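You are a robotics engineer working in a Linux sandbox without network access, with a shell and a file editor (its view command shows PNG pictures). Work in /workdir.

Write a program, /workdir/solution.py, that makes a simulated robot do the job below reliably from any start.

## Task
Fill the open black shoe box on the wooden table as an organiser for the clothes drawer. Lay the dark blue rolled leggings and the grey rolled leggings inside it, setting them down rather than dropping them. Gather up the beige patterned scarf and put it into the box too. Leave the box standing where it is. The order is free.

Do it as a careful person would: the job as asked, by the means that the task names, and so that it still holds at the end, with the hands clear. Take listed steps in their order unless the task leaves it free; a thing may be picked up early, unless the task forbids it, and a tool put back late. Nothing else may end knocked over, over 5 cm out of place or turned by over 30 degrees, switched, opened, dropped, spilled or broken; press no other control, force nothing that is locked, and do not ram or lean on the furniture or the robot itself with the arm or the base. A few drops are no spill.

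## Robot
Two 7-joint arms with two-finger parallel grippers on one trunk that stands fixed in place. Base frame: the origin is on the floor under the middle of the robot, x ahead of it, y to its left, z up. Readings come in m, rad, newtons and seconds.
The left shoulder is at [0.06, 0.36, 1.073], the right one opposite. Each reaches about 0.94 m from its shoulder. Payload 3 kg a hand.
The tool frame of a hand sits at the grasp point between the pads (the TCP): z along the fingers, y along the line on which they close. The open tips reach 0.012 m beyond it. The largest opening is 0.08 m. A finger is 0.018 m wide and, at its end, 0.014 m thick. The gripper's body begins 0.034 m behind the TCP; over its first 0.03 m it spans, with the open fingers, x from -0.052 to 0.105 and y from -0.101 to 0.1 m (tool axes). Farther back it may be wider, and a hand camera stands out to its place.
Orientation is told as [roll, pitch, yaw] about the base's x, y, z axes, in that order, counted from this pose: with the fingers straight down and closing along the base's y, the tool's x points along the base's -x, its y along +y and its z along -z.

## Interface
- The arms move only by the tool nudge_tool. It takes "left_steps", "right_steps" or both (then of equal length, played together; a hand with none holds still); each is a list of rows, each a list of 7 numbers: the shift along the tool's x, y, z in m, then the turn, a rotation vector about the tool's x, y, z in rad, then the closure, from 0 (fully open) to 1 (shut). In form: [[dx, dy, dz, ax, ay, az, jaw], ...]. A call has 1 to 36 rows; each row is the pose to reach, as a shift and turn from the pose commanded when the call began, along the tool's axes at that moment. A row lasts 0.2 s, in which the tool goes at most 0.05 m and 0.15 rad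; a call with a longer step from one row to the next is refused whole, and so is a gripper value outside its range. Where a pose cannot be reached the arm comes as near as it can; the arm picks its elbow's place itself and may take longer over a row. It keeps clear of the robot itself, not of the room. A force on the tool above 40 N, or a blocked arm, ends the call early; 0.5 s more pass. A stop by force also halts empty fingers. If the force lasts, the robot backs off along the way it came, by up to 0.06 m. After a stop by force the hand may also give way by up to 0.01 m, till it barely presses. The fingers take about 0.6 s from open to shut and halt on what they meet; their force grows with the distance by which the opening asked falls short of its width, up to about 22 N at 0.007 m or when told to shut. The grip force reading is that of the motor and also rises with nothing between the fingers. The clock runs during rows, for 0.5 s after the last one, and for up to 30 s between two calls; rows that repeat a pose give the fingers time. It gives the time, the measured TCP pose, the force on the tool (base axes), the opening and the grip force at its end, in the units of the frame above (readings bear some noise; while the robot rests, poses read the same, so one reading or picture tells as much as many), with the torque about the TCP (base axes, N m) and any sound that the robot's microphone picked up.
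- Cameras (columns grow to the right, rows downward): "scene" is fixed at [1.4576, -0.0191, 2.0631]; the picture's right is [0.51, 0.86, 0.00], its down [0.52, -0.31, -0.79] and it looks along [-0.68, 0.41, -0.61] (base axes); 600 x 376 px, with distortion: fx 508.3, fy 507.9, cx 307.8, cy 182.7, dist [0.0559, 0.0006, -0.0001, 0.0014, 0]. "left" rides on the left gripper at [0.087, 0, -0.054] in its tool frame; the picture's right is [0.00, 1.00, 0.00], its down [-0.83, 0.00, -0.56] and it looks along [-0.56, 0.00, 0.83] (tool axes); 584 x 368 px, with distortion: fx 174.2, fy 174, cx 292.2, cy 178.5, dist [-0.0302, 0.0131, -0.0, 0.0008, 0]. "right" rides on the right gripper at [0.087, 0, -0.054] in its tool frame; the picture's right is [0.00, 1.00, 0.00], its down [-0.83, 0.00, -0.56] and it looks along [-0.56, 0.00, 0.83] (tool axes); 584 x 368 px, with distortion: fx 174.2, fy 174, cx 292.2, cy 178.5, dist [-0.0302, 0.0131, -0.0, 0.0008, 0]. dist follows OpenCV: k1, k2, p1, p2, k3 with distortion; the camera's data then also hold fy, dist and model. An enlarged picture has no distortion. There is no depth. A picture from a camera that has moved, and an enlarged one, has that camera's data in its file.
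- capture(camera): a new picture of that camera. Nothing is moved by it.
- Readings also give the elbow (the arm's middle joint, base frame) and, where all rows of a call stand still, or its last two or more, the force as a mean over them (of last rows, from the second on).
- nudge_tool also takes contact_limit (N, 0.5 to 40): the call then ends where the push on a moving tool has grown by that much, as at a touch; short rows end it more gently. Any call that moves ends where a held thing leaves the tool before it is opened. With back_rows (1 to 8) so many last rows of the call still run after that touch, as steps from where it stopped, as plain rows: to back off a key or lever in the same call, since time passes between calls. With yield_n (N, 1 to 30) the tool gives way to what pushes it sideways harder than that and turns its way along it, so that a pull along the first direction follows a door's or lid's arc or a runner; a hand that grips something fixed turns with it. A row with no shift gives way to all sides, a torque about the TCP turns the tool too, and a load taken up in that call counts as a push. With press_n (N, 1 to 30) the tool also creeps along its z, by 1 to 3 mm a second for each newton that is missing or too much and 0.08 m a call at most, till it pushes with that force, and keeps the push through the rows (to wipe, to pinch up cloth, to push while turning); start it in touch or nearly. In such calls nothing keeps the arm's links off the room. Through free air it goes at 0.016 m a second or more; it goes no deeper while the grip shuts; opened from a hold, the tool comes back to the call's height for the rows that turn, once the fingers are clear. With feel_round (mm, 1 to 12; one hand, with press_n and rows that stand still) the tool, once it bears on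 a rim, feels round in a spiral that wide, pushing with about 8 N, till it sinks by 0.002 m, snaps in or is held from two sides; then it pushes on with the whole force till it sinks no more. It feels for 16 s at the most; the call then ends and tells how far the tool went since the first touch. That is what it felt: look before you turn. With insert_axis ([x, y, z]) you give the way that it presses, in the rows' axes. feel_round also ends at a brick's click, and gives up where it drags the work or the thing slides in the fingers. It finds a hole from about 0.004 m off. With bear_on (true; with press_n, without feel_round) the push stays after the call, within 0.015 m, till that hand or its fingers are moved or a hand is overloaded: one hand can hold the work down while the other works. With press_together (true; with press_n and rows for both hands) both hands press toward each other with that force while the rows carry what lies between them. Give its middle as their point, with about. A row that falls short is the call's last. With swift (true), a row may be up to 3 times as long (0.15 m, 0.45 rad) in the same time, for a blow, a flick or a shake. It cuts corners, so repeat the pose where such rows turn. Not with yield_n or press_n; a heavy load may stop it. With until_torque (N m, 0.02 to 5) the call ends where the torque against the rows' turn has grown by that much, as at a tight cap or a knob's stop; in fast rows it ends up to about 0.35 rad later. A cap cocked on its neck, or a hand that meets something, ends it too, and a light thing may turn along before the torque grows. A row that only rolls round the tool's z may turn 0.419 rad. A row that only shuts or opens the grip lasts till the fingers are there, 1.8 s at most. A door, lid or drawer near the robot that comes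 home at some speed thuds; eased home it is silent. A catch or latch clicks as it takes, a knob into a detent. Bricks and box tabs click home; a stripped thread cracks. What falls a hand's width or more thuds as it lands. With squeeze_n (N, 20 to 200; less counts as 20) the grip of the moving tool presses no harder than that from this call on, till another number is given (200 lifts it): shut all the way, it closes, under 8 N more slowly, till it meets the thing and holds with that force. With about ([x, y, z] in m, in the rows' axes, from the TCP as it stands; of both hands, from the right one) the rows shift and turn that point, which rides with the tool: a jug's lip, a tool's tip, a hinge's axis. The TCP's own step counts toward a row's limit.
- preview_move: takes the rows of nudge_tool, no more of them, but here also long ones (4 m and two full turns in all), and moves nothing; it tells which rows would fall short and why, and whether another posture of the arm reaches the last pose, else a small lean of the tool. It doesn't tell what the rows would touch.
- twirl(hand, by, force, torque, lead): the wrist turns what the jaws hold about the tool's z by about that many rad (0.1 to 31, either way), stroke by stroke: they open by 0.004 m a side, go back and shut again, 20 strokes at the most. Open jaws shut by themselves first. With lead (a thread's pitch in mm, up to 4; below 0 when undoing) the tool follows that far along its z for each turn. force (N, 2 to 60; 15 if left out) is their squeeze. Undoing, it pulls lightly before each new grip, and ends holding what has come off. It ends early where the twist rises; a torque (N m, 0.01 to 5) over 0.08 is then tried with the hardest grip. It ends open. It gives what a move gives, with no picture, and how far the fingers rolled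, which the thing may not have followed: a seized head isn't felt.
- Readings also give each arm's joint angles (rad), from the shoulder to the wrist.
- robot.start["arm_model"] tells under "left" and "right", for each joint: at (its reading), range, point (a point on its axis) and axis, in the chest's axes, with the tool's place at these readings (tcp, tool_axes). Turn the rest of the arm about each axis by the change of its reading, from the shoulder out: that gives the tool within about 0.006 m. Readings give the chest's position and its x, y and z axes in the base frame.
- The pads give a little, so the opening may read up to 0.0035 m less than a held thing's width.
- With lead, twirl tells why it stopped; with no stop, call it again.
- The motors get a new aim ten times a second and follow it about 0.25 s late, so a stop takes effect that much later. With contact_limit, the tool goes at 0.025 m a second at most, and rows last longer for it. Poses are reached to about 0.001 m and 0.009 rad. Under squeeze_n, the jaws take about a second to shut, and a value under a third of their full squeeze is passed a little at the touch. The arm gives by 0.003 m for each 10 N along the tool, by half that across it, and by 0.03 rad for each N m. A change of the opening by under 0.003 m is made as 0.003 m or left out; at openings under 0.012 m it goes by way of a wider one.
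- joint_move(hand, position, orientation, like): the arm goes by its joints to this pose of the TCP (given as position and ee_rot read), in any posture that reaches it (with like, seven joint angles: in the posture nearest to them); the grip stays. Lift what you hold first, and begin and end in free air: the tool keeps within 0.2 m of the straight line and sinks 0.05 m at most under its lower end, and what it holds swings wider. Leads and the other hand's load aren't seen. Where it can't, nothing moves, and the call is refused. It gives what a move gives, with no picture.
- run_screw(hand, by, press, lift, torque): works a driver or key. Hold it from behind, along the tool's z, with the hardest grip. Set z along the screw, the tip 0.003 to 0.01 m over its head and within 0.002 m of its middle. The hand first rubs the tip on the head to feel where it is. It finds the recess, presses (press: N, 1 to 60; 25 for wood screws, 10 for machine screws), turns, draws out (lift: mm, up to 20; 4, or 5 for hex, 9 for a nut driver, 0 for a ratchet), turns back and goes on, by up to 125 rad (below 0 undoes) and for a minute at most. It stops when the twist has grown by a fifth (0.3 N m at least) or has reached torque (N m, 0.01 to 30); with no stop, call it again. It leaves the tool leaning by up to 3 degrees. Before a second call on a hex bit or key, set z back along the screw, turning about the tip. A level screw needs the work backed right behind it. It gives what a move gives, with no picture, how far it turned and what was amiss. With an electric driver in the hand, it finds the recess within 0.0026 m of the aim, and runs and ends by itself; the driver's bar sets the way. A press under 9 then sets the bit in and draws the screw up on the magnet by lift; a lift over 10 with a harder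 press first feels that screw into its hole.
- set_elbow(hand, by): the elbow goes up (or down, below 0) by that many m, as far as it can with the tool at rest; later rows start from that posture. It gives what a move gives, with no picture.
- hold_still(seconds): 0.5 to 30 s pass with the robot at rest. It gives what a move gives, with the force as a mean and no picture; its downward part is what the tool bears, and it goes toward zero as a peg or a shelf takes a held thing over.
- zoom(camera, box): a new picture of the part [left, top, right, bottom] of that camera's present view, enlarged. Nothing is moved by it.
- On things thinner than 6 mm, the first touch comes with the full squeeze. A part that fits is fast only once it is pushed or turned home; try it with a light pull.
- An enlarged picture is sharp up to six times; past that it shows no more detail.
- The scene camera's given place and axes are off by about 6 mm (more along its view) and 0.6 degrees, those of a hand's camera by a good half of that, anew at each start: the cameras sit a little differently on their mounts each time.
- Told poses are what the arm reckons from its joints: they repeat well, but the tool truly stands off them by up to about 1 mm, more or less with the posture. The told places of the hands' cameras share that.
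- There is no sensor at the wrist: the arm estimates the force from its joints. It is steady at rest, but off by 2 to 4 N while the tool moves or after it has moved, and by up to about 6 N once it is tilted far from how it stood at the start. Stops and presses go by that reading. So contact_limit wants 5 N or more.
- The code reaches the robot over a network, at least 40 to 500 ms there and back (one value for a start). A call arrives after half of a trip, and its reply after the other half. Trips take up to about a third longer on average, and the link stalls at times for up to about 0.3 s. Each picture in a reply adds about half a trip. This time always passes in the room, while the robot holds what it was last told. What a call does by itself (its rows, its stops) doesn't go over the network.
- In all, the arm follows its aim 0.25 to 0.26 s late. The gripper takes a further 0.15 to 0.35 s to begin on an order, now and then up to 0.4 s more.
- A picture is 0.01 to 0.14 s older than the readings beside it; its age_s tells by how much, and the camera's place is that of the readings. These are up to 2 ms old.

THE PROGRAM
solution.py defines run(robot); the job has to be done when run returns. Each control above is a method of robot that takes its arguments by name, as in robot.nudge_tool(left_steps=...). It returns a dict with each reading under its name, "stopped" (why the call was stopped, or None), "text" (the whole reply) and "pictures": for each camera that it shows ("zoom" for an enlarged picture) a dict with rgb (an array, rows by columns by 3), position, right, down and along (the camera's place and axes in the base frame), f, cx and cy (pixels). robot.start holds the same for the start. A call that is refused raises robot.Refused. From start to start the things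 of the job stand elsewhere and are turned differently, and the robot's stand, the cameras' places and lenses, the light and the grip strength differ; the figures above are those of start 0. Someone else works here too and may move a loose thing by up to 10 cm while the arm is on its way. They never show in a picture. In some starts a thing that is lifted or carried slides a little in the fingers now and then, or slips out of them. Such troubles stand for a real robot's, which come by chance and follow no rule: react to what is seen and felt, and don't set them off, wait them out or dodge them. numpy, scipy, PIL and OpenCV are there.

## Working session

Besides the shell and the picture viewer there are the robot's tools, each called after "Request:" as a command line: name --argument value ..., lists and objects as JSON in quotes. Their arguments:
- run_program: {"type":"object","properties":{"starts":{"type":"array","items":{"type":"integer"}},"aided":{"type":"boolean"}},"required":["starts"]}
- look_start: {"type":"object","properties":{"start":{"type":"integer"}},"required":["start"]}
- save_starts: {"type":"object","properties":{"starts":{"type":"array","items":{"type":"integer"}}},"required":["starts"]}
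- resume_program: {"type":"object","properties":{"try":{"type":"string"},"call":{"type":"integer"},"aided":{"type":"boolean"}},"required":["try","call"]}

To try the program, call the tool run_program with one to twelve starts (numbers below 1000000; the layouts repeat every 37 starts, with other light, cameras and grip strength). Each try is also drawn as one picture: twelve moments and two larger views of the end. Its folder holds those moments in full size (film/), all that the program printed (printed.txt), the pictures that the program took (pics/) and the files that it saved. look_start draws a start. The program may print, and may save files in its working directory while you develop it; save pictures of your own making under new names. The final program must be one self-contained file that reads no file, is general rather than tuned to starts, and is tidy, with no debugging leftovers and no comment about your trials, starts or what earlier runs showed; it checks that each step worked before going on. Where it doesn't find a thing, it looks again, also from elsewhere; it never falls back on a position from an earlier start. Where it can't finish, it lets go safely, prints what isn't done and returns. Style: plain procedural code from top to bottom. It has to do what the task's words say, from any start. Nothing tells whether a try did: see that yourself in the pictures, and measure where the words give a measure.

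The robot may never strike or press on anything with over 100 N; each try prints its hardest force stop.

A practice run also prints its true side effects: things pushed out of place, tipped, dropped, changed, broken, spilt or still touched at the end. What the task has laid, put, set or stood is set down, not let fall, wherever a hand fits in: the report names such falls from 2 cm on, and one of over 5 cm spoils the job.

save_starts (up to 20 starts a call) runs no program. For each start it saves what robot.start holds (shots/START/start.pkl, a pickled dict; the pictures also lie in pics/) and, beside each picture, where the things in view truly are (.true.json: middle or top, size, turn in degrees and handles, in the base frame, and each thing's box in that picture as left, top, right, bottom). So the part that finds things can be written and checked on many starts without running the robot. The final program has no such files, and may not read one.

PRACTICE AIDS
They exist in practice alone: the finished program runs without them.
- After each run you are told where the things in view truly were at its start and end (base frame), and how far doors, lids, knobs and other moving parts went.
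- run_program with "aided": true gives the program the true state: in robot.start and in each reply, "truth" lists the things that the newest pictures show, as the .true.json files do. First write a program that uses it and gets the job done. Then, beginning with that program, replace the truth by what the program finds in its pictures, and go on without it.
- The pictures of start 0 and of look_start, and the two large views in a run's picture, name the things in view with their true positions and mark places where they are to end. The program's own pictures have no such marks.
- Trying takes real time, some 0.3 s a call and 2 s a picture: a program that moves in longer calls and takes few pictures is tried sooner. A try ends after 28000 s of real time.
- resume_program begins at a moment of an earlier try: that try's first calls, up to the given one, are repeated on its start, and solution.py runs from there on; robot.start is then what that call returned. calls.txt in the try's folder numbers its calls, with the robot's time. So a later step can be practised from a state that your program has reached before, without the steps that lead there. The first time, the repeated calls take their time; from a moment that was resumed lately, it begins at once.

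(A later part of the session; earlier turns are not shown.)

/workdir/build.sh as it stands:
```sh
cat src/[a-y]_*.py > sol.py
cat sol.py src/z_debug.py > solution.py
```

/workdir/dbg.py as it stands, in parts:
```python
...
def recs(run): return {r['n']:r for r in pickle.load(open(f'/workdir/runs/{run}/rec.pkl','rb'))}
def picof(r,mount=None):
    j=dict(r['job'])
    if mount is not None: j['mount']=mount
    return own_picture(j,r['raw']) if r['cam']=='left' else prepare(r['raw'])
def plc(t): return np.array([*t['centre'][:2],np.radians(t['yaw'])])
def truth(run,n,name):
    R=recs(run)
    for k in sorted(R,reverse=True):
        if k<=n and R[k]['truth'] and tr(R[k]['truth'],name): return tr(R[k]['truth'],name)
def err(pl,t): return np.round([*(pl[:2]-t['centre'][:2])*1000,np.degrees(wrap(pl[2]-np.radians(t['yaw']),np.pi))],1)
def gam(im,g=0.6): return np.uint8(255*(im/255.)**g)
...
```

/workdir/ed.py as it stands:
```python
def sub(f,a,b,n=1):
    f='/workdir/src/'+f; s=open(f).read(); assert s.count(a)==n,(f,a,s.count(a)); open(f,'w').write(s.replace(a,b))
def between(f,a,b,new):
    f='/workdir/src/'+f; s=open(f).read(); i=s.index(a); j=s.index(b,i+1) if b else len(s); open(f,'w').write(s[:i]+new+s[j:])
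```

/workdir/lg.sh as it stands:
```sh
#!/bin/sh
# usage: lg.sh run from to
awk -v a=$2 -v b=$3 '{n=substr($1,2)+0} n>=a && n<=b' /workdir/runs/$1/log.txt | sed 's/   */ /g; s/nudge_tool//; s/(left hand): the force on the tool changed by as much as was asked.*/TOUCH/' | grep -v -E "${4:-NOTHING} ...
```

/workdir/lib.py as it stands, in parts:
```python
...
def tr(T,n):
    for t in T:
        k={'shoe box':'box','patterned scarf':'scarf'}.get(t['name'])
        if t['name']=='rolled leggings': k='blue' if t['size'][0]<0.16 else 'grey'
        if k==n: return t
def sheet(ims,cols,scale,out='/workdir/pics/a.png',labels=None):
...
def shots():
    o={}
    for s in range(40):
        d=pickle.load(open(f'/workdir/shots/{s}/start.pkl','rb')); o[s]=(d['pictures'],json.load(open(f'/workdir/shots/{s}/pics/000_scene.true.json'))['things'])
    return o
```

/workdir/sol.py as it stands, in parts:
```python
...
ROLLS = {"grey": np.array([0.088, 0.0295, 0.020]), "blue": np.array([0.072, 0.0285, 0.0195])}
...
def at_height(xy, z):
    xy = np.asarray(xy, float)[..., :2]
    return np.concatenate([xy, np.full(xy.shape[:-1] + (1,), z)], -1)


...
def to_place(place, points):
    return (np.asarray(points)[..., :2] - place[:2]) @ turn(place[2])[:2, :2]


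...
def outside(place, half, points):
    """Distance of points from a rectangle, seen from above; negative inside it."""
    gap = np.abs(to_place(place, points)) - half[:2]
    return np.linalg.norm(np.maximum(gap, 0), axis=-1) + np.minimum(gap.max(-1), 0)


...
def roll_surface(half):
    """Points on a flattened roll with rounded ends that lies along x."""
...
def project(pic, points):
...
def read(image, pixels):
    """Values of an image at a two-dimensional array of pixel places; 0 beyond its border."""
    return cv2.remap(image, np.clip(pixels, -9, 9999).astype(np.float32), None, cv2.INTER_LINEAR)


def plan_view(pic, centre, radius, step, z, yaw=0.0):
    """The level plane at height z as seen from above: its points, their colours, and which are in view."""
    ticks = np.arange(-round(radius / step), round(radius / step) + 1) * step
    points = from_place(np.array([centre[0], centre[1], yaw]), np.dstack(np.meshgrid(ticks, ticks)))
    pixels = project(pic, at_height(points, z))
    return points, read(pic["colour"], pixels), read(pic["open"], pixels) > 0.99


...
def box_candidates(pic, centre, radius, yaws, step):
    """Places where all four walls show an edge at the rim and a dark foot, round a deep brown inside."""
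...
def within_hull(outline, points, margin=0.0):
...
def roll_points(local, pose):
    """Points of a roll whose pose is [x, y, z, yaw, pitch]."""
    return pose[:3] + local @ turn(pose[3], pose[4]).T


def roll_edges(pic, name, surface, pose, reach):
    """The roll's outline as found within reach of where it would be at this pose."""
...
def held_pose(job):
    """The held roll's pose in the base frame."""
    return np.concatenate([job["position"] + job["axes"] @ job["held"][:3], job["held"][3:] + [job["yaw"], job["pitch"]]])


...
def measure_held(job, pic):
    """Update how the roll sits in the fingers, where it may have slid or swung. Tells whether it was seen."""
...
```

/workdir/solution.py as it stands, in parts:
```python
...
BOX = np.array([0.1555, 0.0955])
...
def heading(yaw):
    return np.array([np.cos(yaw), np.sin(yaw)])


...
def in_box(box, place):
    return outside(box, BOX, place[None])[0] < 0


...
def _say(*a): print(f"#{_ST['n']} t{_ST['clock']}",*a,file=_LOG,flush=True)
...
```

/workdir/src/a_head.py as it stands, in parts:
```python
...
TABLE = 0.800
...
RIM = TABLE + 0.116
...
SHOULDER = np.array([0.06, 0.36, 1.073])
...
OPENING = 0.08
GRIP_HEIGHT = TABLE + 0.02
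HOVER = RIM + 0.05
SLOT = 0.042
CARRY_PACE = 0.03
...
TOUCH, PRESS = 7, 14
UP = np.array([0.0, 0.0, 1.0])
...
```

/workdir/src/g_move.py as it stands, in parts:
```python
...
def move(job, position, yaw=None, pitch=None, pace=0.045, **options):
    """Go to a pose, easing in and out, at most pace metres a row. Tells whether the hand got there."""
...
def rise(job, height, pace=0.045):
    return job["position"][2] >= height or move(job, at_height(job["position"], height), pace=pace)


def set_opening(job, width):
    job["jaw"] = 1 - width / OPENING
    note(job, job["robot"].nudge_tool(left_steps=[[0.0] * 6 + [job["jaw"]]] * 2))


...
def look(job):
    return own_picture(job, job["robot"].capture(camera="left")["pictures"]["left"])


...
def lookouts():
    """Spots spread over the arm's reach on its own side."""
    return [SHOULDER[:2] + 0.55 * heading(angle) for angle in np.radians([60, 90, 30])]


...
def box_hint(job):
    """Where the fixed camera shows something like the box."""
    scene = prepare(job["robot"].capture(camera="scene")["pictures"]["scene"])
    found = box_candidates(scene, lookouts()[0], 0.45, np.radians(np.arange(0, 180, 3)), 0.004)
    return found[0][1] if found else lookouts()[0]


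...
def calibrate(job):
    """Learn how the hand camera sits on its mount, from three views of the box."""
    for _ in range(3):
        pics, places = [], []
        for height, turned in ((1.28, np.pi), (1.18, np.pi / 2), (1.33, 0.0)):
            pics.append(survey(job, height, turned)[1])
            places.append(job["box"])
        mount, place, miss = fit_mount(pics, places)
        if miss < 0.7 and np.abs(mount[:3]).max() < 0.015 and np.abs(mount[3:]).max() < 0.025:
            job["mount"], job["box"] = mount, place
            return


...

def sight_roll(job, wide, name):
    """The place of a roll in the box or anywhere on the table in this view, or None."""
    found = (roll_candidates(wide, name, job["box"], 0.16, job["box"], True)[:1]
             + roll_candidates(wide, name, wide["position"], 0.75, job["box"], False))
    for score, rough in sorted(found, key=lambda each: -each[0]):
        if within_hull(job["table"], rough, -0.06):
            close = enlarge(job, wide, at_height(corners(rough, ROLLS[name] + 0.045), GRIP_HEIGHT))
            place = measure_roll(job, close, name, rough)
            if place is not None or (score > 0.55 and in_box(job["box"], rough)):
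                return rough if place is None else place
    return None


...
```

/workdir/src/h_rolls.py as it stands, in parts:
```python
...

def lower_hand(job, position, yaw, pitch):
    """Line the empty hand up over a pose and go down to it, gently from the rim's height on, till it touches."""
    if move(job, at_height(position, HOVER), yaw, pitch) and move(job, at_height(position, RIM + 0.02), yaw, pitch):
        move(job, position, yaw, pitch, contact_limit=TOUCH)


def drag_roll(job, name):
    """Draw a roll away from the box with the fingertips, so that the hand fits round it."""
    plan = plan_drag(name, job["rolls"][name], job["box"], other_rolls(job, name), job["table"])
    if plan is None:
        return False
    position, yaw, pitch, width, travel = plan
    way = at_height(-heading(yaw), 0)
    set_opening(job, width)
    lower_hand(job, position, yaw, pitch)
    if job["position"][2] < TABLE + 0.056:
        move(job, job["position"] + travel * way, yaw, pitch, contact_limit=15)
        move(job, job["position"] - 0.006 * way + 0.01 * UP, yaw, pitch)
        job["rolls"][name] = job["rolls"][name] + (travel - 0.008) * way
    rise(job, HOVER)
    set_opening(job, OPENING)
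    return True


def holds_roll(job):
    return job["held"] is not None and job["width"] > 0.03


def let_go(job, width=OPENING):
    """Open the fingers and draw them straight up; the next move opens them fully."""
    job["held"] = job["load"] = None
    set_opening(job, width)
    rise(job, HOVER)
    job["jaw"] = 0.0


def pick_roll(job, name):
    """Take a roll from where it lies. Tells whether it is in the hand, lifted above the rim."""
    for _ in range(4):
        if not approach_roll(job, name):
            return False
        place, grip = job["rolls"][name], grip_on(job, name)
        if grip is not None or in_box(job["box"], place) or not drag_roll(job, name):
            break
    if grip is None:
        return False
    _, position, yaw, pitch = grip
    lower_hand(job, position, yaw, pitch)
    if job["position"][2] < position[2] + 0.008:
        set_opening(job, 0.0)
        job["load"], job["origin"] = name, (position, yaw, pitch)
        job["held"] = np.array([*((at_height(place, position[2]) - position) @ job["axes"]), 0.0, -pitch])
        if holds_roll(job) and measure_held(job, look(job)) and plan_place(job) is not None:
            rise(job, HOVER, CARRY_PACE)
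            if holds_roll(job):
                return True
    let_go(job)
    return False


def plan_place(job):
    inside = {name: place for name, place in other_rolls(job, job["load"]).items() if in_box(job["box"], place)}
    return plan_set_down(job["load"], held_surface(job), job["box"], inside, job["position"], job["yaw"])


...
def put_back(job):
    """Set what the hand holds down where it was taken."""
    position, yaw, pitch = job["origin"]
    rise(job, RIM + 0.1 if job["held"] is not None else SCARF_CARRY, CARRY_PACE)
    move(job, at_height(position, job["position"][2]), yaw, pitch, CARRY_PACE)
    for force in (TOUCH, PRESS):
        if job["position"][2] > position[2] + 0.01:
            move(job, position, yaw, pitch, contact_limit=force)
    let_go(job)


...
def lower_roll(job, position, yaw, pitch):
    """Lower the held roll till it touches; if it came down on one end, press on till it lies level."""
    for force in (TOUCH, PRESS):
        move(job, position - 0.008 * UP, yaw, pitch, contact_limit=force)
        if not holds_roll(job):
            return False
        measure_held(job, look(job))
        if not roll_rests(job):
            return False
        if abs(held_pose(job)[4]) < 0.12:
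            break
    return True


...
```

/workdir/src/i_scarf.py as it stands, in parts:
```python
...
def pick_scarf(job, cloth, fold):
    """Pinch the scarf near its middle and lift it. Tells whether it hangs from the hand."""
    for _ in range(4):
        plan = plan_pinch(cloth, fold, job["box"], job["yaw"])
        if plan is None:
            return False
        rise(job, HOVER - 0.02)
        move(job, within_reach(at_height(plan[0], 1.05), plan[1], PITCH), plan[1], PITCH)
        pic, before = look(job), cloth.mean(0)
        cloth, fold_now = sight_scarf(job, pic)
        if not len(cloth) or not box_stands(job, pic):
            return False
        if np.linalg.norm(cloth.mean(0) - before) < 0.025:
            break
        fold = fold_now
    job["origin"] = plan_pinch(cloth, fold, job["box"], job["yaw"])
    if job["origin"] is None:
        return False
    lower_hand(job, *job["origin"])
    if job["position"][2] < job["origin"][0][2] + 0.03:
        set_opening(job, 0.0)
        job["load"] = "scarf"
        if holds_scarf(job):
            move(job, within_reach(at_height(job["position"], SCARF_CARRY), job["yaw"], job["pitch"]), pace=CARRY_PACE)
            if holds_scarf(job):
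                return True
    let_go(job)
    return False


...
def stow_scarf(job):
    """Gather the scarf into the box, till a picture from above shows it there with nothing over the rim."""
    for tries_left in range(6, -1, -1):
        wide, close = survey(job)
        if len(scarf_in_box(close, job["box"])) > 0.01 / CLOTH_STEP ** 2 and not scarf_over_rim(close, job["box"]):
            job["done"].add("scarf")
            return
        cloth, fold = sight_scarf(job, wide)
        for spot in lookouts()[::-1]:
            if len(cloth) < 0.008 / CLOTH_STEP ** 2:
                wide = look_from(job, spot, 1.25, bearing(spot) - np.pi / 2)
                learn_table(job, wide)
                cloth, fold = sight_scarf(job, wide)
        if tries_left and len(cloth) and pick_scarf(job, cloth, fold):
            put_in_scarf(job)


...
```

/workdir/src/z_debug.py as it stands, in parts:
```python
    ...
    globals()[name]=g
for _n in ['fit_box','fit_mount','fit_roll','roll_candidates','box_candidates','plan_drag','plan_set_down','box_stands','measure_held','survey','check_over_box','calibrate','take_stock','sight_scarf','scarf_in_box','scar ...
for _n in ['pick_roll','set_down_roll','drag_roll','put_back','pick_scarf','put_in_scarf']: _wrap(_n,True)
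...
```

View /workdir/pics/a.png

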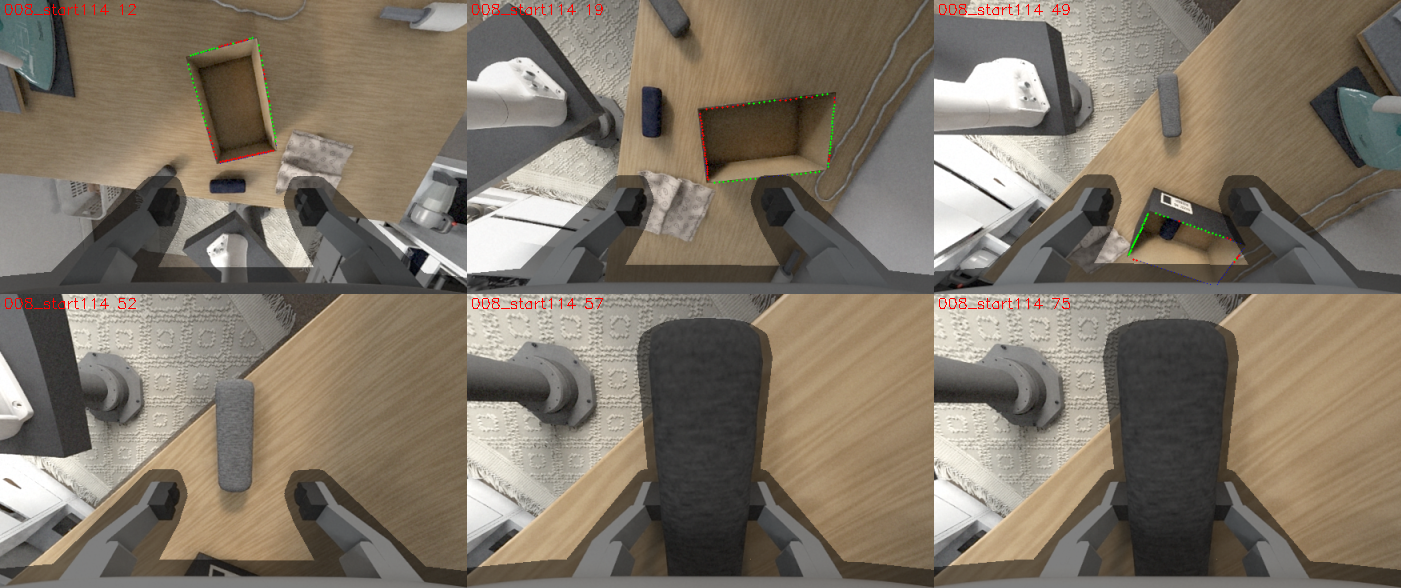

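```bash
cd /workdir; cat > t19.py <<'E'
from dbg import *
def show(run,n):
    r=recs(run)[n]; j=dict(r['job']); pic=picof(r); ok=measure_held(j,pic); name=j['load']
    L,_,H=ROLLS[name]; sq=roll_surface(np.array([L,j['width']/2+0.0012,H])); pose=held_pose(j)
    e=roll_edges(pic,name,sq,pose,0.006); im=gam(r['raw']['rgb']).copy()
    for p in project(pic,roll_points(e['local'],pose)): cv2.circle(im,tuple(np.int32(np.round(p)).tolist()),1,(0,0,255),-1)
    for p in e['found']: cv2.circle(im,tuple(np.int32(np.round(p)).tolist()),1,(0,255,0),-1)
    return im,pic,ok
if __name__=='__main__':
    im,pic,ok=show('008_start114',57); print(ok)
    print(np.round(pic['colour'][10:60:3,300],2).T)
    sheet([im,np.uint8(np.clip(pic['colour'][...,1]*200+200,0,255))],2,1.2)
E
python t19.py
```

```text
False
[[-0.02 -0.4  -0.15 -0.12 -0.12 -0.13 -0.14 -0.03 -0.1  -0.16 -0.17 -0.17
  -0.23 -0.28 -0.19 -0.18 -0.3 ]
 [-0.53 -0.51 -0.5  -0.54 -0.55 -0.53 -0.56 -0.61 -0.63 -0.63 -0.62 -0.65
  -0.64 -0.63 -0.65 -0.62 -0.64]
 [-0.06 -0.05 -0.05 -0.08 -0.05 -0.04 -0.05 -0.08 -0.07 -0.08 -0.07 -0.08
  -0.07 -0.07 -0.08 -0.08 -0.08]]
```

View /workdir/pics/a.png

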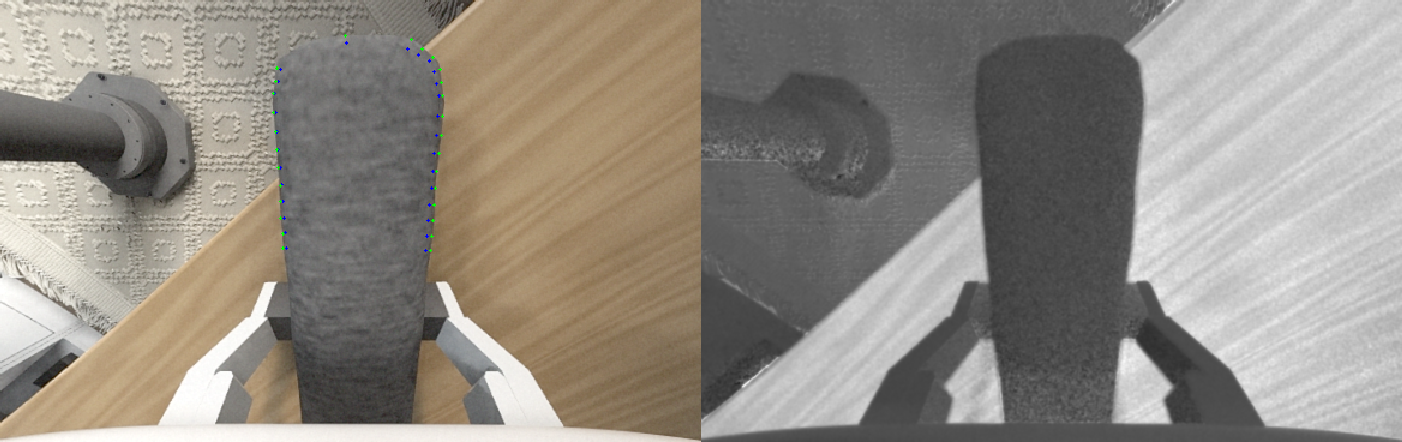

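```bash
cd /workdir; cat > t20.py <<'E'
from dbg import *
import re
for f in sorted(glob.glob('runs/00[78]_*/log.txt')):
    run=f.split('/')[1]; L=open(f).read(); R=recs(run)
    m=re.search(r'fit_mount -> \(\[(.*?)\] \[(.*?)\] (\S+)\)',L); t=truth(run,1,'box'); o=[]
    z=[r for r in R.values() if r['job'].get('table') is not None][0]
    # set-down error of each roll across the box
    last=max(R); b=plc(truth(run,last,'box'))
    for n in ROLLS: o.append(np.round(to_place(b,plc(truth(run,last,n)))*1000))
    print(run[9:],m[3],err(z['job']['box'],t),np.round(z['job']['mount']*1000,1),*o,np.round((b-plc(t))[:2]*1000))
E
python t20.py
```

```text
101 0.071 [0.  0.2 0.2] [ 0.3  0.3  2.4  3.1 -3.2 -0.7] [41. -1.] [-43.  11.] [0. 0.]
102 0.432 [ 0.1  0.9 -0.4] [ -0.4  -0.8 -10.4   2.4   0.7  -0.2] [40. -1.] [-43.   9.] [1. 0.]
104 0.511 [0.7 0.4 0.4] [ 1.7  1.7 -2.3  0.8  0.4  0.3] [42.  4.] [-40.   6.] [-1.  2.]
109 0.094 [ 0.2  1.1 -0.2] [ 0.3  0.7 -1.9 -7.6  2.9  2.4] [-41.  -0.] [43. -5.] [0. 0.]
75 0.080 [1.8 0.1 0.1] [ 1.   0.4  4.1 -2.4 -0.8  1.3] [-40.   0.] [43. -0.] [0. 0.]
78 0.478 [ 1.1 -1.6  0.6] [3.5 2.7 5.  5.9 6.9 2.3] [42. -4.] [-42.  -7.] [0. 1.]
84 0.220 [-0.3  0.4 -0.3] [-2.1  0.5  8.7  1.5 -3.6  1.3] [41. -1.] [-40.  -5.] [1. 1.]
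86 0.046 [ 0.1  0.7 -0.1] [ 1.   0.5  1.2 -0.2  0.1 -0. ] [-40.  -3.] [41. -1.] [2. 0.]
88 0.042 [ 0.4 -0.4 -0.1] [-0.9  1.5  2.7 -0.8  0.1 -0.2] [-42.   1.] [38.  1.] [0. 0.]
90 0.310 [2.4 0.1 0.4] [ 2.1  1.3 -7.2 -4.  -0.9  2.1] [-40.  -1.] [41.  1.] [1. 0.]
93 0.068 [ 0.9 -0.  -0. ] [-0.9 -2.  -6.   5.8 -3.3 -2.5] [-360.  -18.] [-40.   6.] [0. 0.]
97 0.407 [ 0.9  0.7 -0.2] [ 0.4  2.3  7.  -2.6 -2.3 -0.4] [-42.   1.] [40. -1.] [0. 0.]
111 0.092 [0.7 0.4 0. ] [ 1.2  0.9 -0.2 -0.2 -6.3 -0.7] [43.  1.] [-41.   0.] [0. 0.]
114 0.259 [ 2.   1.1 -0.3] [-0.3  1.4  8.5  1.1 -2.  -0.5] [-43.   0.] [40. -8.] [0. 0.]
116 0.311 [-1.8  2.3  0.3] [ 3.   1.2  5.  -9.6 -2.8  1.4] [40. -0.] [-40.  10.] [0. 0.]
117 0.121 [ 0.9  0.2 -0.2] [ 3.3  1.6 -0.1  1.2  5.2  2.8] [-40.   1.] [42. -1.] [0. 0.]
119 0.374 [ 0.9  0.2 -0.1] [-0.3  4.2 -8.9  2.   1.2 -0.5] [40.  1.] [-42.  -0.] [0. 0.]
120 0.526 [0.7 0.3 0.1] [ 0.5  1.7 -5.5 -0.  -0.1 -0.6] [-42.   0.] [40. -0.] [0. 0.]
122 0.646 [ 1.  -0.3  0.2] [ 0.2  1.3 -0.   4.   1.4  0.3] [41.  2.] [-43.  -0.] [0. 1.]
124 0.031 [1.6 0.3 0.4] [1.3 2.1 0.9 0.6 1.8 0.3] [41.  1.] [-44.   0.] [0. 0.]
126 0.232 [-0.5 -0.2 -0.1] [ 0.5 -1.7 -7.9  3.1  0.2  0.9] [-42.   1.] [42.  1.] [0. 0.]
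128 0.204 [ 1.4  0.3 -0.2] [ 1.5  2.1 -5.5  3.1  2.9  0. ] [40.  1.] [-41.   1.] [0. 0.]
129 0.245 [ 1.6 -1.2 -0. ] [ 0.9  7.5 -8.   1.9 -1.4 -3.5] [-41.  -2.] [43. -2.] [0. 0.]
130 0.084 [-0.2 -0.4  0.2] [ 1.1  0.6  1.3 -3.5  5.9 -1.5] [-45.   0.] [43.  0.] [0. 0.]
```

```bash
cd /workdir; cat > slides.py <<'E'
from dbg import *
for f in sorted(glob.glob(f'runs/{sys.argv[1]}_*/rec.pkl')):
    run=f.split('/')[1]; R=recs(run); o={}
    for n,r in R.items():
        j=r['job']
        if j.get('held') is not None and r['truth'] and tr(r['truth'],j['load']):
            t=tr(r['truth'],j['load']); d=(t['centre']-j['position'])@j['axes']*1000
            o.setdefault(j['load'],[]).append(np.append(d,j['width']*1000))
    print(run[9:],*[f"{k} {np.round(np.ptp(v,axis=0)).astype(int)}" for k,v in o.items()],end=' | ')
E
python slides.py '00[678]'
```

```text
1 grey [1 2 1 0] | 12 grey [1 0 0 0] blue [0 1 0 0] | 16 grey [2 1 2 0] blue [0 1 0 0] | 19 grey [ 2  2 10  1] | 2 grey [1 1 1 0] blue [1 0 0 0] | 22 grey [1 0 1 0] blue [1 0 1 0] | 25 grey [0 1 1 0] blue [1 1 1 0] | 4 grey [0 1 0 0] blue [1 1 1 0] | 7 grey [0 1 0 0] blue [0 1 0 0] | 101 grey [1 0 1 0] blue [1 0 0 0] | 102 grey [0 0 0 0] blue [0 0 1 0] | 104 grey [1 0 1 0] blue [0 0 0 0] | 109 grey [0 1 0 0] blue [0 1 0 0] | 75 grey [0 1 0 0] blue [0 0 1 0] | 78 grey [1 1 1 0] blue [1 0 2 0] | 84 blue [1 1 1 0] grey [1 1 1 0] | 86 grey [1 1 2 0] blue [1 0 1 0] | 88 grey [1 1 1 0] blue [4 0 9 1] | 90 grey [0 2 1 0] blue [3 1 1 0] | 93 blue [1 1 0 1] | 97 grey [1 1 1 0] blue [1 1 2 0] | 111 grey [1 0 1 0] blue [0 1 1 0] | 114 blue [2 0 5 1] grey [1 1 2 0] | 116 grey [1 1 2 0] blue [1 1 1 0] | 117 grey [1 0 0 0] blue [1 0 1 0] | 119 grey [1 1 0 0] blue [0 0 0 0] | 120 grey [1 1 2 0] blue [1 1 0 0] | 122 grey [1 0 0 0] blue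 [1 1 0 0] | 124 grey [0 1 2 0] blue [1 1 0 0] | 126 grey [0 1 0 0] blue [1 0 0 0] | 128 grey [1 0 2 0] blue [1 1 1 0] | 129 grey [0 1 0 0] blue [1 0 1 0] | 130 grey [1 0 3 1] blue [2 0 4 1] | 
```

```bash
cd /workdir; ./lg.sh 007_start88 39 52 "fit_roll|roll_cand|box_stands|fit_box"; echo;  ./lg.sh 008_start114 30 40 "fit_roll|roll_cand|box_stands|fit_box"
```

```text
#39 t74.9  [0.3429, 1.0376, 0.9661] [-0.001, 0.352, -2.201] w 0.08 g 0.0 F [1.3, 0.6, 1.3] q7 -3.604 
#40 t76.3  [0.3445, 1.0364, 0.936] [0.002, 0.344, -2.208] w 0.08 g 0.0 F [-0.2, -0.8, 2.1] q7 -3.548 
#41 t81.8  {'contact_limit': 7} [0.3449, 1.0375, 0.8195] [-0.002, 0.352, -2.209] w 0.08 g 0.1 F [0.4, -0.1, 2.0] q7 -3.381 
#42 t83.9  [0.3447, 1.0375, 0.8199] [-0.002, 0.351, -2.209] w 0.0462 g 20.9 F [0.6, 0.5, 2.0] q7 -3.379 
#43 t83.9 measure_held -> True [0.001 0.001 -0.003 0.002 -0.365] [0.345 1.037 0.823 -2.207 -0.014]
#43 t83.9 plan_set_down blue -> ([0.504 0.855 0.820] -0.805 0.349) 
#44 t86.8  [0.345, 1.0378, 0.9663] [-0.002, 0.351, -2.209] w 0.0454 g 19.2 F [0.4, -0.7, 1.1] q7 -3.377 
#44 t86.8 TRUE blue [0.345, 1.038, 0.962] -128.0 6 [0.939, 0.985]
#44 t86.8 pick_roll blue -> True 
#44 t86.8 >> set_down_roll
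#44 t86.8 plan_set_down blue -> ([0.504 0.855 0.820] -0.805 0.349) 
#45 t91.3  [0.503, 0.854, 0.9557] [0.0, 0.347, -0.808] w 0.0451 g 18.6 F [-1.0, 0.2, -1.1] q7 -1.388 
#45 t91.3 TRUE blue [0.503, 0.854, 0.946] -48.0 8 [0.922, 0.97]
#46 t91.3 measure_held -> True [-0.002 0.001 0.004 -0.004 -0.346] [0.504 0.854 0.952 -0.812 0.001]
#46 t91.3 check_over_box -> True [0.473 0.826 0.766] 
#46 t91.3 plan_set_down blue -> ([0.503 0.855 0.828] -0.800 0.349) 
#47 t93.5  [0.5028, 0.8557, 0.9618] [0.002, 0.347, -0.801] w 0.0451 g 19.3 F [-0.7, -0.2, -1.1] q7 -1.388 
#47 t93.5 TRUE blue [0.503, 0.856, 0.952] -47.0 8 [0.928, 0.976]
#48 t99.8  {'contact_limit': 7} [0.5023, 0.8556, 0.836] [0.002, 0.347, -0.801] w 0.0454 g 18.5 F [-0.5, 0.7, -0.2] q7 -1.312 stopped in row 6 TOUCH
#48 t99.8 TRUE blue [0.502, 0.856, 0.826] -47.0 8 [0.803, 0.85]
#49 t99.8 measure_held -> True [-0.002 0.000 0.004 -0.005 -0.361] [0.503 0.855 0.832 -0.806 -0.014]
#49 t99.8 lower_roll -> True 
#50 t101.8  [0.5023, 0.8555, 0.836] [-0.004, 0.354, -0.801] w 0.0683 g 0.0 F [-1.2, 0.9, 0.8] q7 -1.309 
#50 t101.8 TRUE blue [0.5, 0.854, 0.824] -47.0 0 [0.804, 0.843]
#51 t103.6  [0.502, 0.8549, 0.9656] [0.002, 0.353, -0.803] w 0.0683 g 0.1 F [-0.8, 0.5, -0.3] q7 -1.388 
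#51 t103.6 set_down_roll -> True 
#52 t107.2  [0.4304, 0.7793, 1.25] [0.0, 0.349, -2.294] w 0.08 g 0.0 F [0.5, 0.0, 0.8] q7 -3.1 

#30 t41.5  {'contact_limit': 7} [0.2802, 0.6977, 0.8197] [0.001, 0.349, -0.619] w 0.08 g 0.1 F [0.6, -1.0, -1.2] q7 -0.817 
#31 t43.8  [0.2795, 0.6979, 0.82] [0.002, 0.347, -0.618] w 0.0468 g 20.6 F [0.2, -1.1, -1.1] q7 -0.82 
#32 t43.8 measure_held -> True [0.002 0.001 -0.004 -0.001 -0.396] [0.280 0.699 0.824 -0.619 -0.049]
#32 t43.8 plan_set_down blue -> ([0.465 0.892 0.819] -0.406 0.393) 
#33 t46.3  [0.2795, 0.6977, 0.9661] [0.0, 0.349, -0.618] w 0.0462 g 19.8 F [0.2, -1.2, -2.1] q7 -1.155 
#33 t46.3 TRUE blue [0.278, 0.699, 0.964] 143.0 4 [0.942, 0.986]
#33 t46.3 pick_roll blue -> True 
#33 t46.3 >> set_down_roll
#33 t46.3 plan_set_down blue -> ([0.465 0.892 0.819] -0.405 0.393) 
#34 t49.4  [0.4648, 0.8919, 0.96] [-0.002, 0.389, -0.405] w 0.0454 g 23.0 F [1.3, -2.4, -1.3] q7 -1.059 
#34 t49.4 TRUE blue [0.463, 0.892, 0.955] 156.0 7 [0.929, 0.981]
#35 t49.4 measure_held -> True [0.001 0.001 -0.001 -0.009 -0.373] [0.465 0.893 0.961 -0.414 0.016]
#35 t49.4 check_over_box -> True [0.485 0.930 1.167] 
#35 t49.4 plan_set_down blue -> ([0.464 0.892 0.822] -0.394 0.393) 
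#36 t51.3  [0.4641, 0.8928, 0.9559] [-0.002, 0.389, -0.396] w 0.0454 g 22.7 F [0.8, -2.2, -2.5] q7 -1.052 
#36 t51.3 TRUE blue [0.463, 0.894, 0.951] 156.0 7 [0.925, 0.977]
#37 t57.3  {'contact_limit': 7} [0.4633, 0.8928, 0.8331] [0.002, 0.396, -0.394] w 0.0454 g 22.7 F [0.7, -2.2, -1.3] q7 -0.96 stopped in row 6 TOUCH
#37 t57.3 TRUE blue [0.461, 0.894, 0.828] 156.0 7 [0.803, 0.853]
#38 t57.3 measure_held -> True [0.001 0.001 -0.001 -0.011 -0.409] [0.464 0.894 0.835 -0.405 -0.013]
#38 t57.3 lower_roll -> True 
#39 t59.3  [0.4633, 0.8928, 0.8335] [0.002, 0.396, -0.394] w 0.0684 g 0.1 F [0.7, -2.2, -0.1] q7 -0.96 
#39 t59.3 TRUE blue [0.461, 0.895, 0.824] 156.0 0 [0.804, 0.843]
#40 t61.0  [0.4643, 0.8921, 0.9659] [0.0, 0.394, -0.394] w 0.0684 g 0.2 F [0.7, -1.7, -0.8] q7 -1.049 
#40 t61.0 set_down_roll -> True 
```

```bash
cd /workdir; python - <<'E'
from ed import *
sub('a_head.py','GRIP_HEIGHT = TABLE + 0.02\n','GRIP_HEIGHT = TABLE + 0.018\n')
sub('g_move.py','miss < 0.7','miss < 1.2')
sub('g_move.py','np.radians([60, 90, 30])','np.radians([85, 55, 25])')
sub('g_move.py','''    found = box_candidates(scene, lookouts()[0], 0.45, np.radians(np.arange(0, 180, 3)), 0.004)
    return found[0][1] if found else lookouts()[0]''','''    found = box_candidates(scene, lookouts()[1], 0.45, np.radians(np.arange(0, 180, 3)), 0.004)
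    return found[0][1] if found else lookouts()[1]''')
sub('g_move.py','''        if within_hull(job["table"], rough, -0.06):''','''        if within_hull(job["table"], rough, -0.06) and np.linalg.norm(rough[:2] - SHOULDER[:2]) < 0.95:''')
sub('g_move.py','def set_opening(','''def ease_down(job, position, yaw, pitch, force=TOUCH):
    """Go down to a pose, slowly over the last part, and stop at a touch."""
    if job["position"][2] < position[2] + 0.03 or move(job, position + 0.018 * UP, yaw, pitch, contact_limit=force):
        move(job, position, yaw, pitch, pace=0.002, contact_limit=force)


def set_opening(''')
sub('g_move.py','def sight_roll(','''def roll_stays(job, pic, name):
    """Whether the roll still fills the place where it was measured, as far as this picture shows it."""
    place = job["rolls"][name]
    points, colour, seen = plan_view(pic, place, 0.09, 0.004, TABLE + 0.035, place[2])
    seen &= outside(place, ROLLS[name] - 0.008, points) < 0
    return (colour[seen, 1] < -0.3).sum() >= 0.88 * seen.sum()


def sight_roll(''')
between('h_rolls.py','def lower_hand','def drag_roll','''def line_up(job, position, yaw, pitch):
    """Bring the empty hand over a pose and down to just above the rim's height. Tells whether it got there."""
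    return all(move(job, at_height(position, height), yaw, pitch) for height in (HOVER, RIM + 0.02))


''')
sub('h_rolls.py','''    lower_hand(job, position, yaw, pitch)
    if job["position"][2] < TABLE + 0.056:''','''    if line_up(job, position, yaw, pitch):
        move(job, position, yaw, pitch, contact_limit=TOUCH)
    if job["position"][2] < TABLE + 0.056:''')
sub('h_rolls.py','job["width"] > 0.03','job["width"] > 0.012')
between('h_rolls.py','    _, position, yaw, pitch = grip','def plan_place','''    _, position, yaw, pitch = grip
    by_touch = len(job["tried"][name]) >= 2
    if (line_up(job, position, yaw, pitch) and move(job, position + 0.052 * UP, yaw, pitch, contact_limit=TOUCH)
            and (by_touch or roll_stays(job, look(job), name))):
        move(job, position, yaw, pitch, contact_limit=TOUCH)
    if job["position"][2] < position[2] + 0.008:
        set_opening(job, 0.0)
        job["load"], job["origin"] = name, (position, yaw, pitch)
        job["held"] = np.array([*((at_height(place, position[2]) - position) @ job["axes"]), 0.0, -pitch])
        if holds_roll(job) and (measure_held(job, look(job)) or by_touch) and plan_place(job) is not None:
            rise(job, HOVER, CARRY_PACE)
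            if holds_roll(job):
                return True
    let_go(job)
    return False


''')
sub('h_rolls.py','''    """Take a roll from where it lies. Tells whether it is in the hand, lifted above the rim."""''',
'''    """Take a roll from where it lies. Tells whether it is in the hand, lifted above the rim.

    Close up, a background of the roll's own colour can defeat the camera; so a third try goes by touch there."""''')
sub('h_rolls.py','''            move(job, position, yaw, pitch, contact_limit=force)
    let_go(job)''','''            ease_down(job, position, yaw, pitch, force)
    let_go(job)''')
sub('h_rolls.py','move(job, position - 0.008 * UP, yaw, pitch, contact_limit=force)','ease_down(job, position - 0.005 * UP, yaw, pitch, force)')
sub('h_rolls.py','''    job["held"] = job["load"] = None
    set_opening(job, width)
''','''    job["held"] = job["load"] = None
    if job["width"] < width - 0.003:
        set_opening(job, width)
''')
sub('i_scarf.py','''    lower_hand(job, *job["origin"])
''','''    if line_up(job, *job["origin"]):
        ease_down(job, *job["origin"])
''')
sub('i_scarf.py','lookouts()[::-1]','lookouts()[::-1]')
sub('z_debug.py',"'lower_roll']","'lower_roll','roll_stays']")
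E
sh build.sh; python t7.py | grep -E "NONE|NOSET"; grep -h "g [0-9]*\.[0-9] F" runs/00[78]_*/log.txt >/dev/null; for r in runs/00[78]_*; do echo -n "${r#runs/???_start}:$(grep -m1 -o 'w 0.04[0-9]* g [1-9][0-9]\.[0-9]' $r/log.txt | cut -d' ' -f4) "; done; cat src/i_scarf.py | sed -n 10,62p
```

```text
101:21.9 102:22.2 104:34.2 109:17.7 75:29.0 78:41.2 84:35.3 86:19.1 88:19.5 90:41.9 93:24.9 97:39.0 111:17.7 114:20.6 116:25.4 117:34.6 119:27.0 120:33.5 122:29.3 124:39.3 126:35.1 128:39.3 129:18.5 130:35.4 
def pick_scarf(job, cloth, fold):
    """Pinch the scarf near its middle and lift it. Tells whether it hangs from the hand."""
    for _ in range(4):
        plan = plan_pinch(cloth, fold, job["box"], job["yaw"])
        if plan is None:
            return False
        rise(job, HOVER - 0.02)
        move(job, within_reach(at_height(plan[0], 1.05), plan[1], PITCH), plan[1], PITCH)
        pic, before = look(job), cloth.mean(0)
        cloth, fold_now = sight_scarf(job, pic)
        if not len(cloth) or not box_stands(job, pic):
            return False
        if np.linalg.norm(cloth.mean(0) - before) < 0.025:
            break
        fold = fold_now
    job["origin"] = plan_pinch(cloth, fold, job["box"], job["yaw"])
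    if job["origin"] is None:
        return False
    if line_up(job, *job["origin"]):
        ease_down(job, *job["origin"])
    if job["position"][2] < job["origin"][0][2] + 0.03:
        set_opening(job, 0.0)
        job["load"] = "scarf"
        if holds_scarf(job):
            move(job, within_reach(at_height(job["position"], SCARF_CARRY), job["yaw"], job["pitch"]), pace=CARRY_PACE)
            if holds_scarf(job):
                return True
    let_go(job)
    return False


def holds_scarf(job):
    return 0.001 < job["width"] < 0.035


def put_in_scarf(job):
    """Lower the hanging scarf into the box, its wide side along the box, and let go of it low down."""
    box = job["box"]
    above = at_height(box, SCARF_CARRY)
    yaw = min((wrist_yaw(box[2] + flip, box) for flip in (0, np.pi)),
              key=lambda each: strain(above, each, 0) + 0.05 * abs(each - job["yaw"]))
    for position, options in ((within_reach(above, yaw, 0.0), {"pace": CARRY_PACE}),
                              (at_height(box, HOVER), {"pace": 0.02}),
                              (at_height(box, RIM - 0.028), {"contact_limit": TOUCH})):
        for _ in range(2):
            if not holds_scarf(job) or move(job, position, yaw, 0.0, **options) or "contact_limit" in options:
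                break
    let_go(job)


def stow_scarf(job):
    """Gather the scarf into the box, till a picture from above shows it there with nothing over the rim."""
```

```bash
cd /workdir; cat > mktest.py <<'E'
"""usage: mktest.py layout:what:how ...   builds a practice solution.py that fakes slips"""
import sys,os
from lib import *
S=shots(); table={}
for a in sys.argv[1:]:
    l,what,how=a.split(':'); table[tuple(tr(S[int(l)%37][1],'box')['centre'][:2])]=(what,float(how))
os.system('sh build.sh')
open('solution.py','a').write('\n_TABLE='+repr(table)+'''
_move=move; _pp=plan_pinch; _T={'n':0,'prev':None}
def _scen():
    if 's' not in _T:
        b=_ST['last']['box'][0][:2]; _T['s']=_TABLE[min(_TABLE,key=lambda k:np.linalg.norm(b-k))]; _say('SCENARIO',_T['s'])
    return _T['s']
def move(job,position,yaw=None,pitch=None,pace=0.045,**o):
    if job['load'] and not _T.get('fired') and 'box' in _ST['last']:
        what,how=_scen()
        if job['load']!=_T['prev']: _T['prev']=job['load']; _T['n']+=1
        if what==('scarf' if job['load']=='scarf' else 'roll%d'%_T['n']) and in_box(job['box'],position) and job['position'][2]>0.94:
            _T['fired']=1; a=np.array([*job['position'],job['yaw'],job['pitch']]); b=np.array([*position,yaw,pitch])
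            if how<-0.085: b[:2]=job['box'][:2]; b[3]+=0.5
            P=np.linspace(a,b,200); p=P[np.abs(outside(job['box'],BOX,P)-how).argmin()]
            _move(job,p[:3],p[3],p[4],pace); _say('FAKE SLIP'); set_opening(job,0.08); set_opening(job,0.0); return False
    return _move(job,position,yaw,pitch,pace,**o)
def plan_pinch(cloth,fold,box,yaw):
    p=_pp(cloth,fold,box,yaw); what,how=_scen()
    if what=='pinch' and p and _T.setdefault('k',0)<2:
        _T['k']+=1
        if _T['k']==2: return (p[0]+at_height(0.09*heading(fold+how),0),p[1],p[2])
    return p
''')
E
python mktest.py 20:roll1:0.08 21:roll1:0.0 24:roll1:-0.09 26:roll2:-0.09 29:roll2:-0.015 31:roll2:0.025 32:scarf:0.2 33:scarf:0.0 34:scarf:0.06 36:scarf:-0.04 0:pinch:0 5:pinch:0.9
```

```text
(no output)
```

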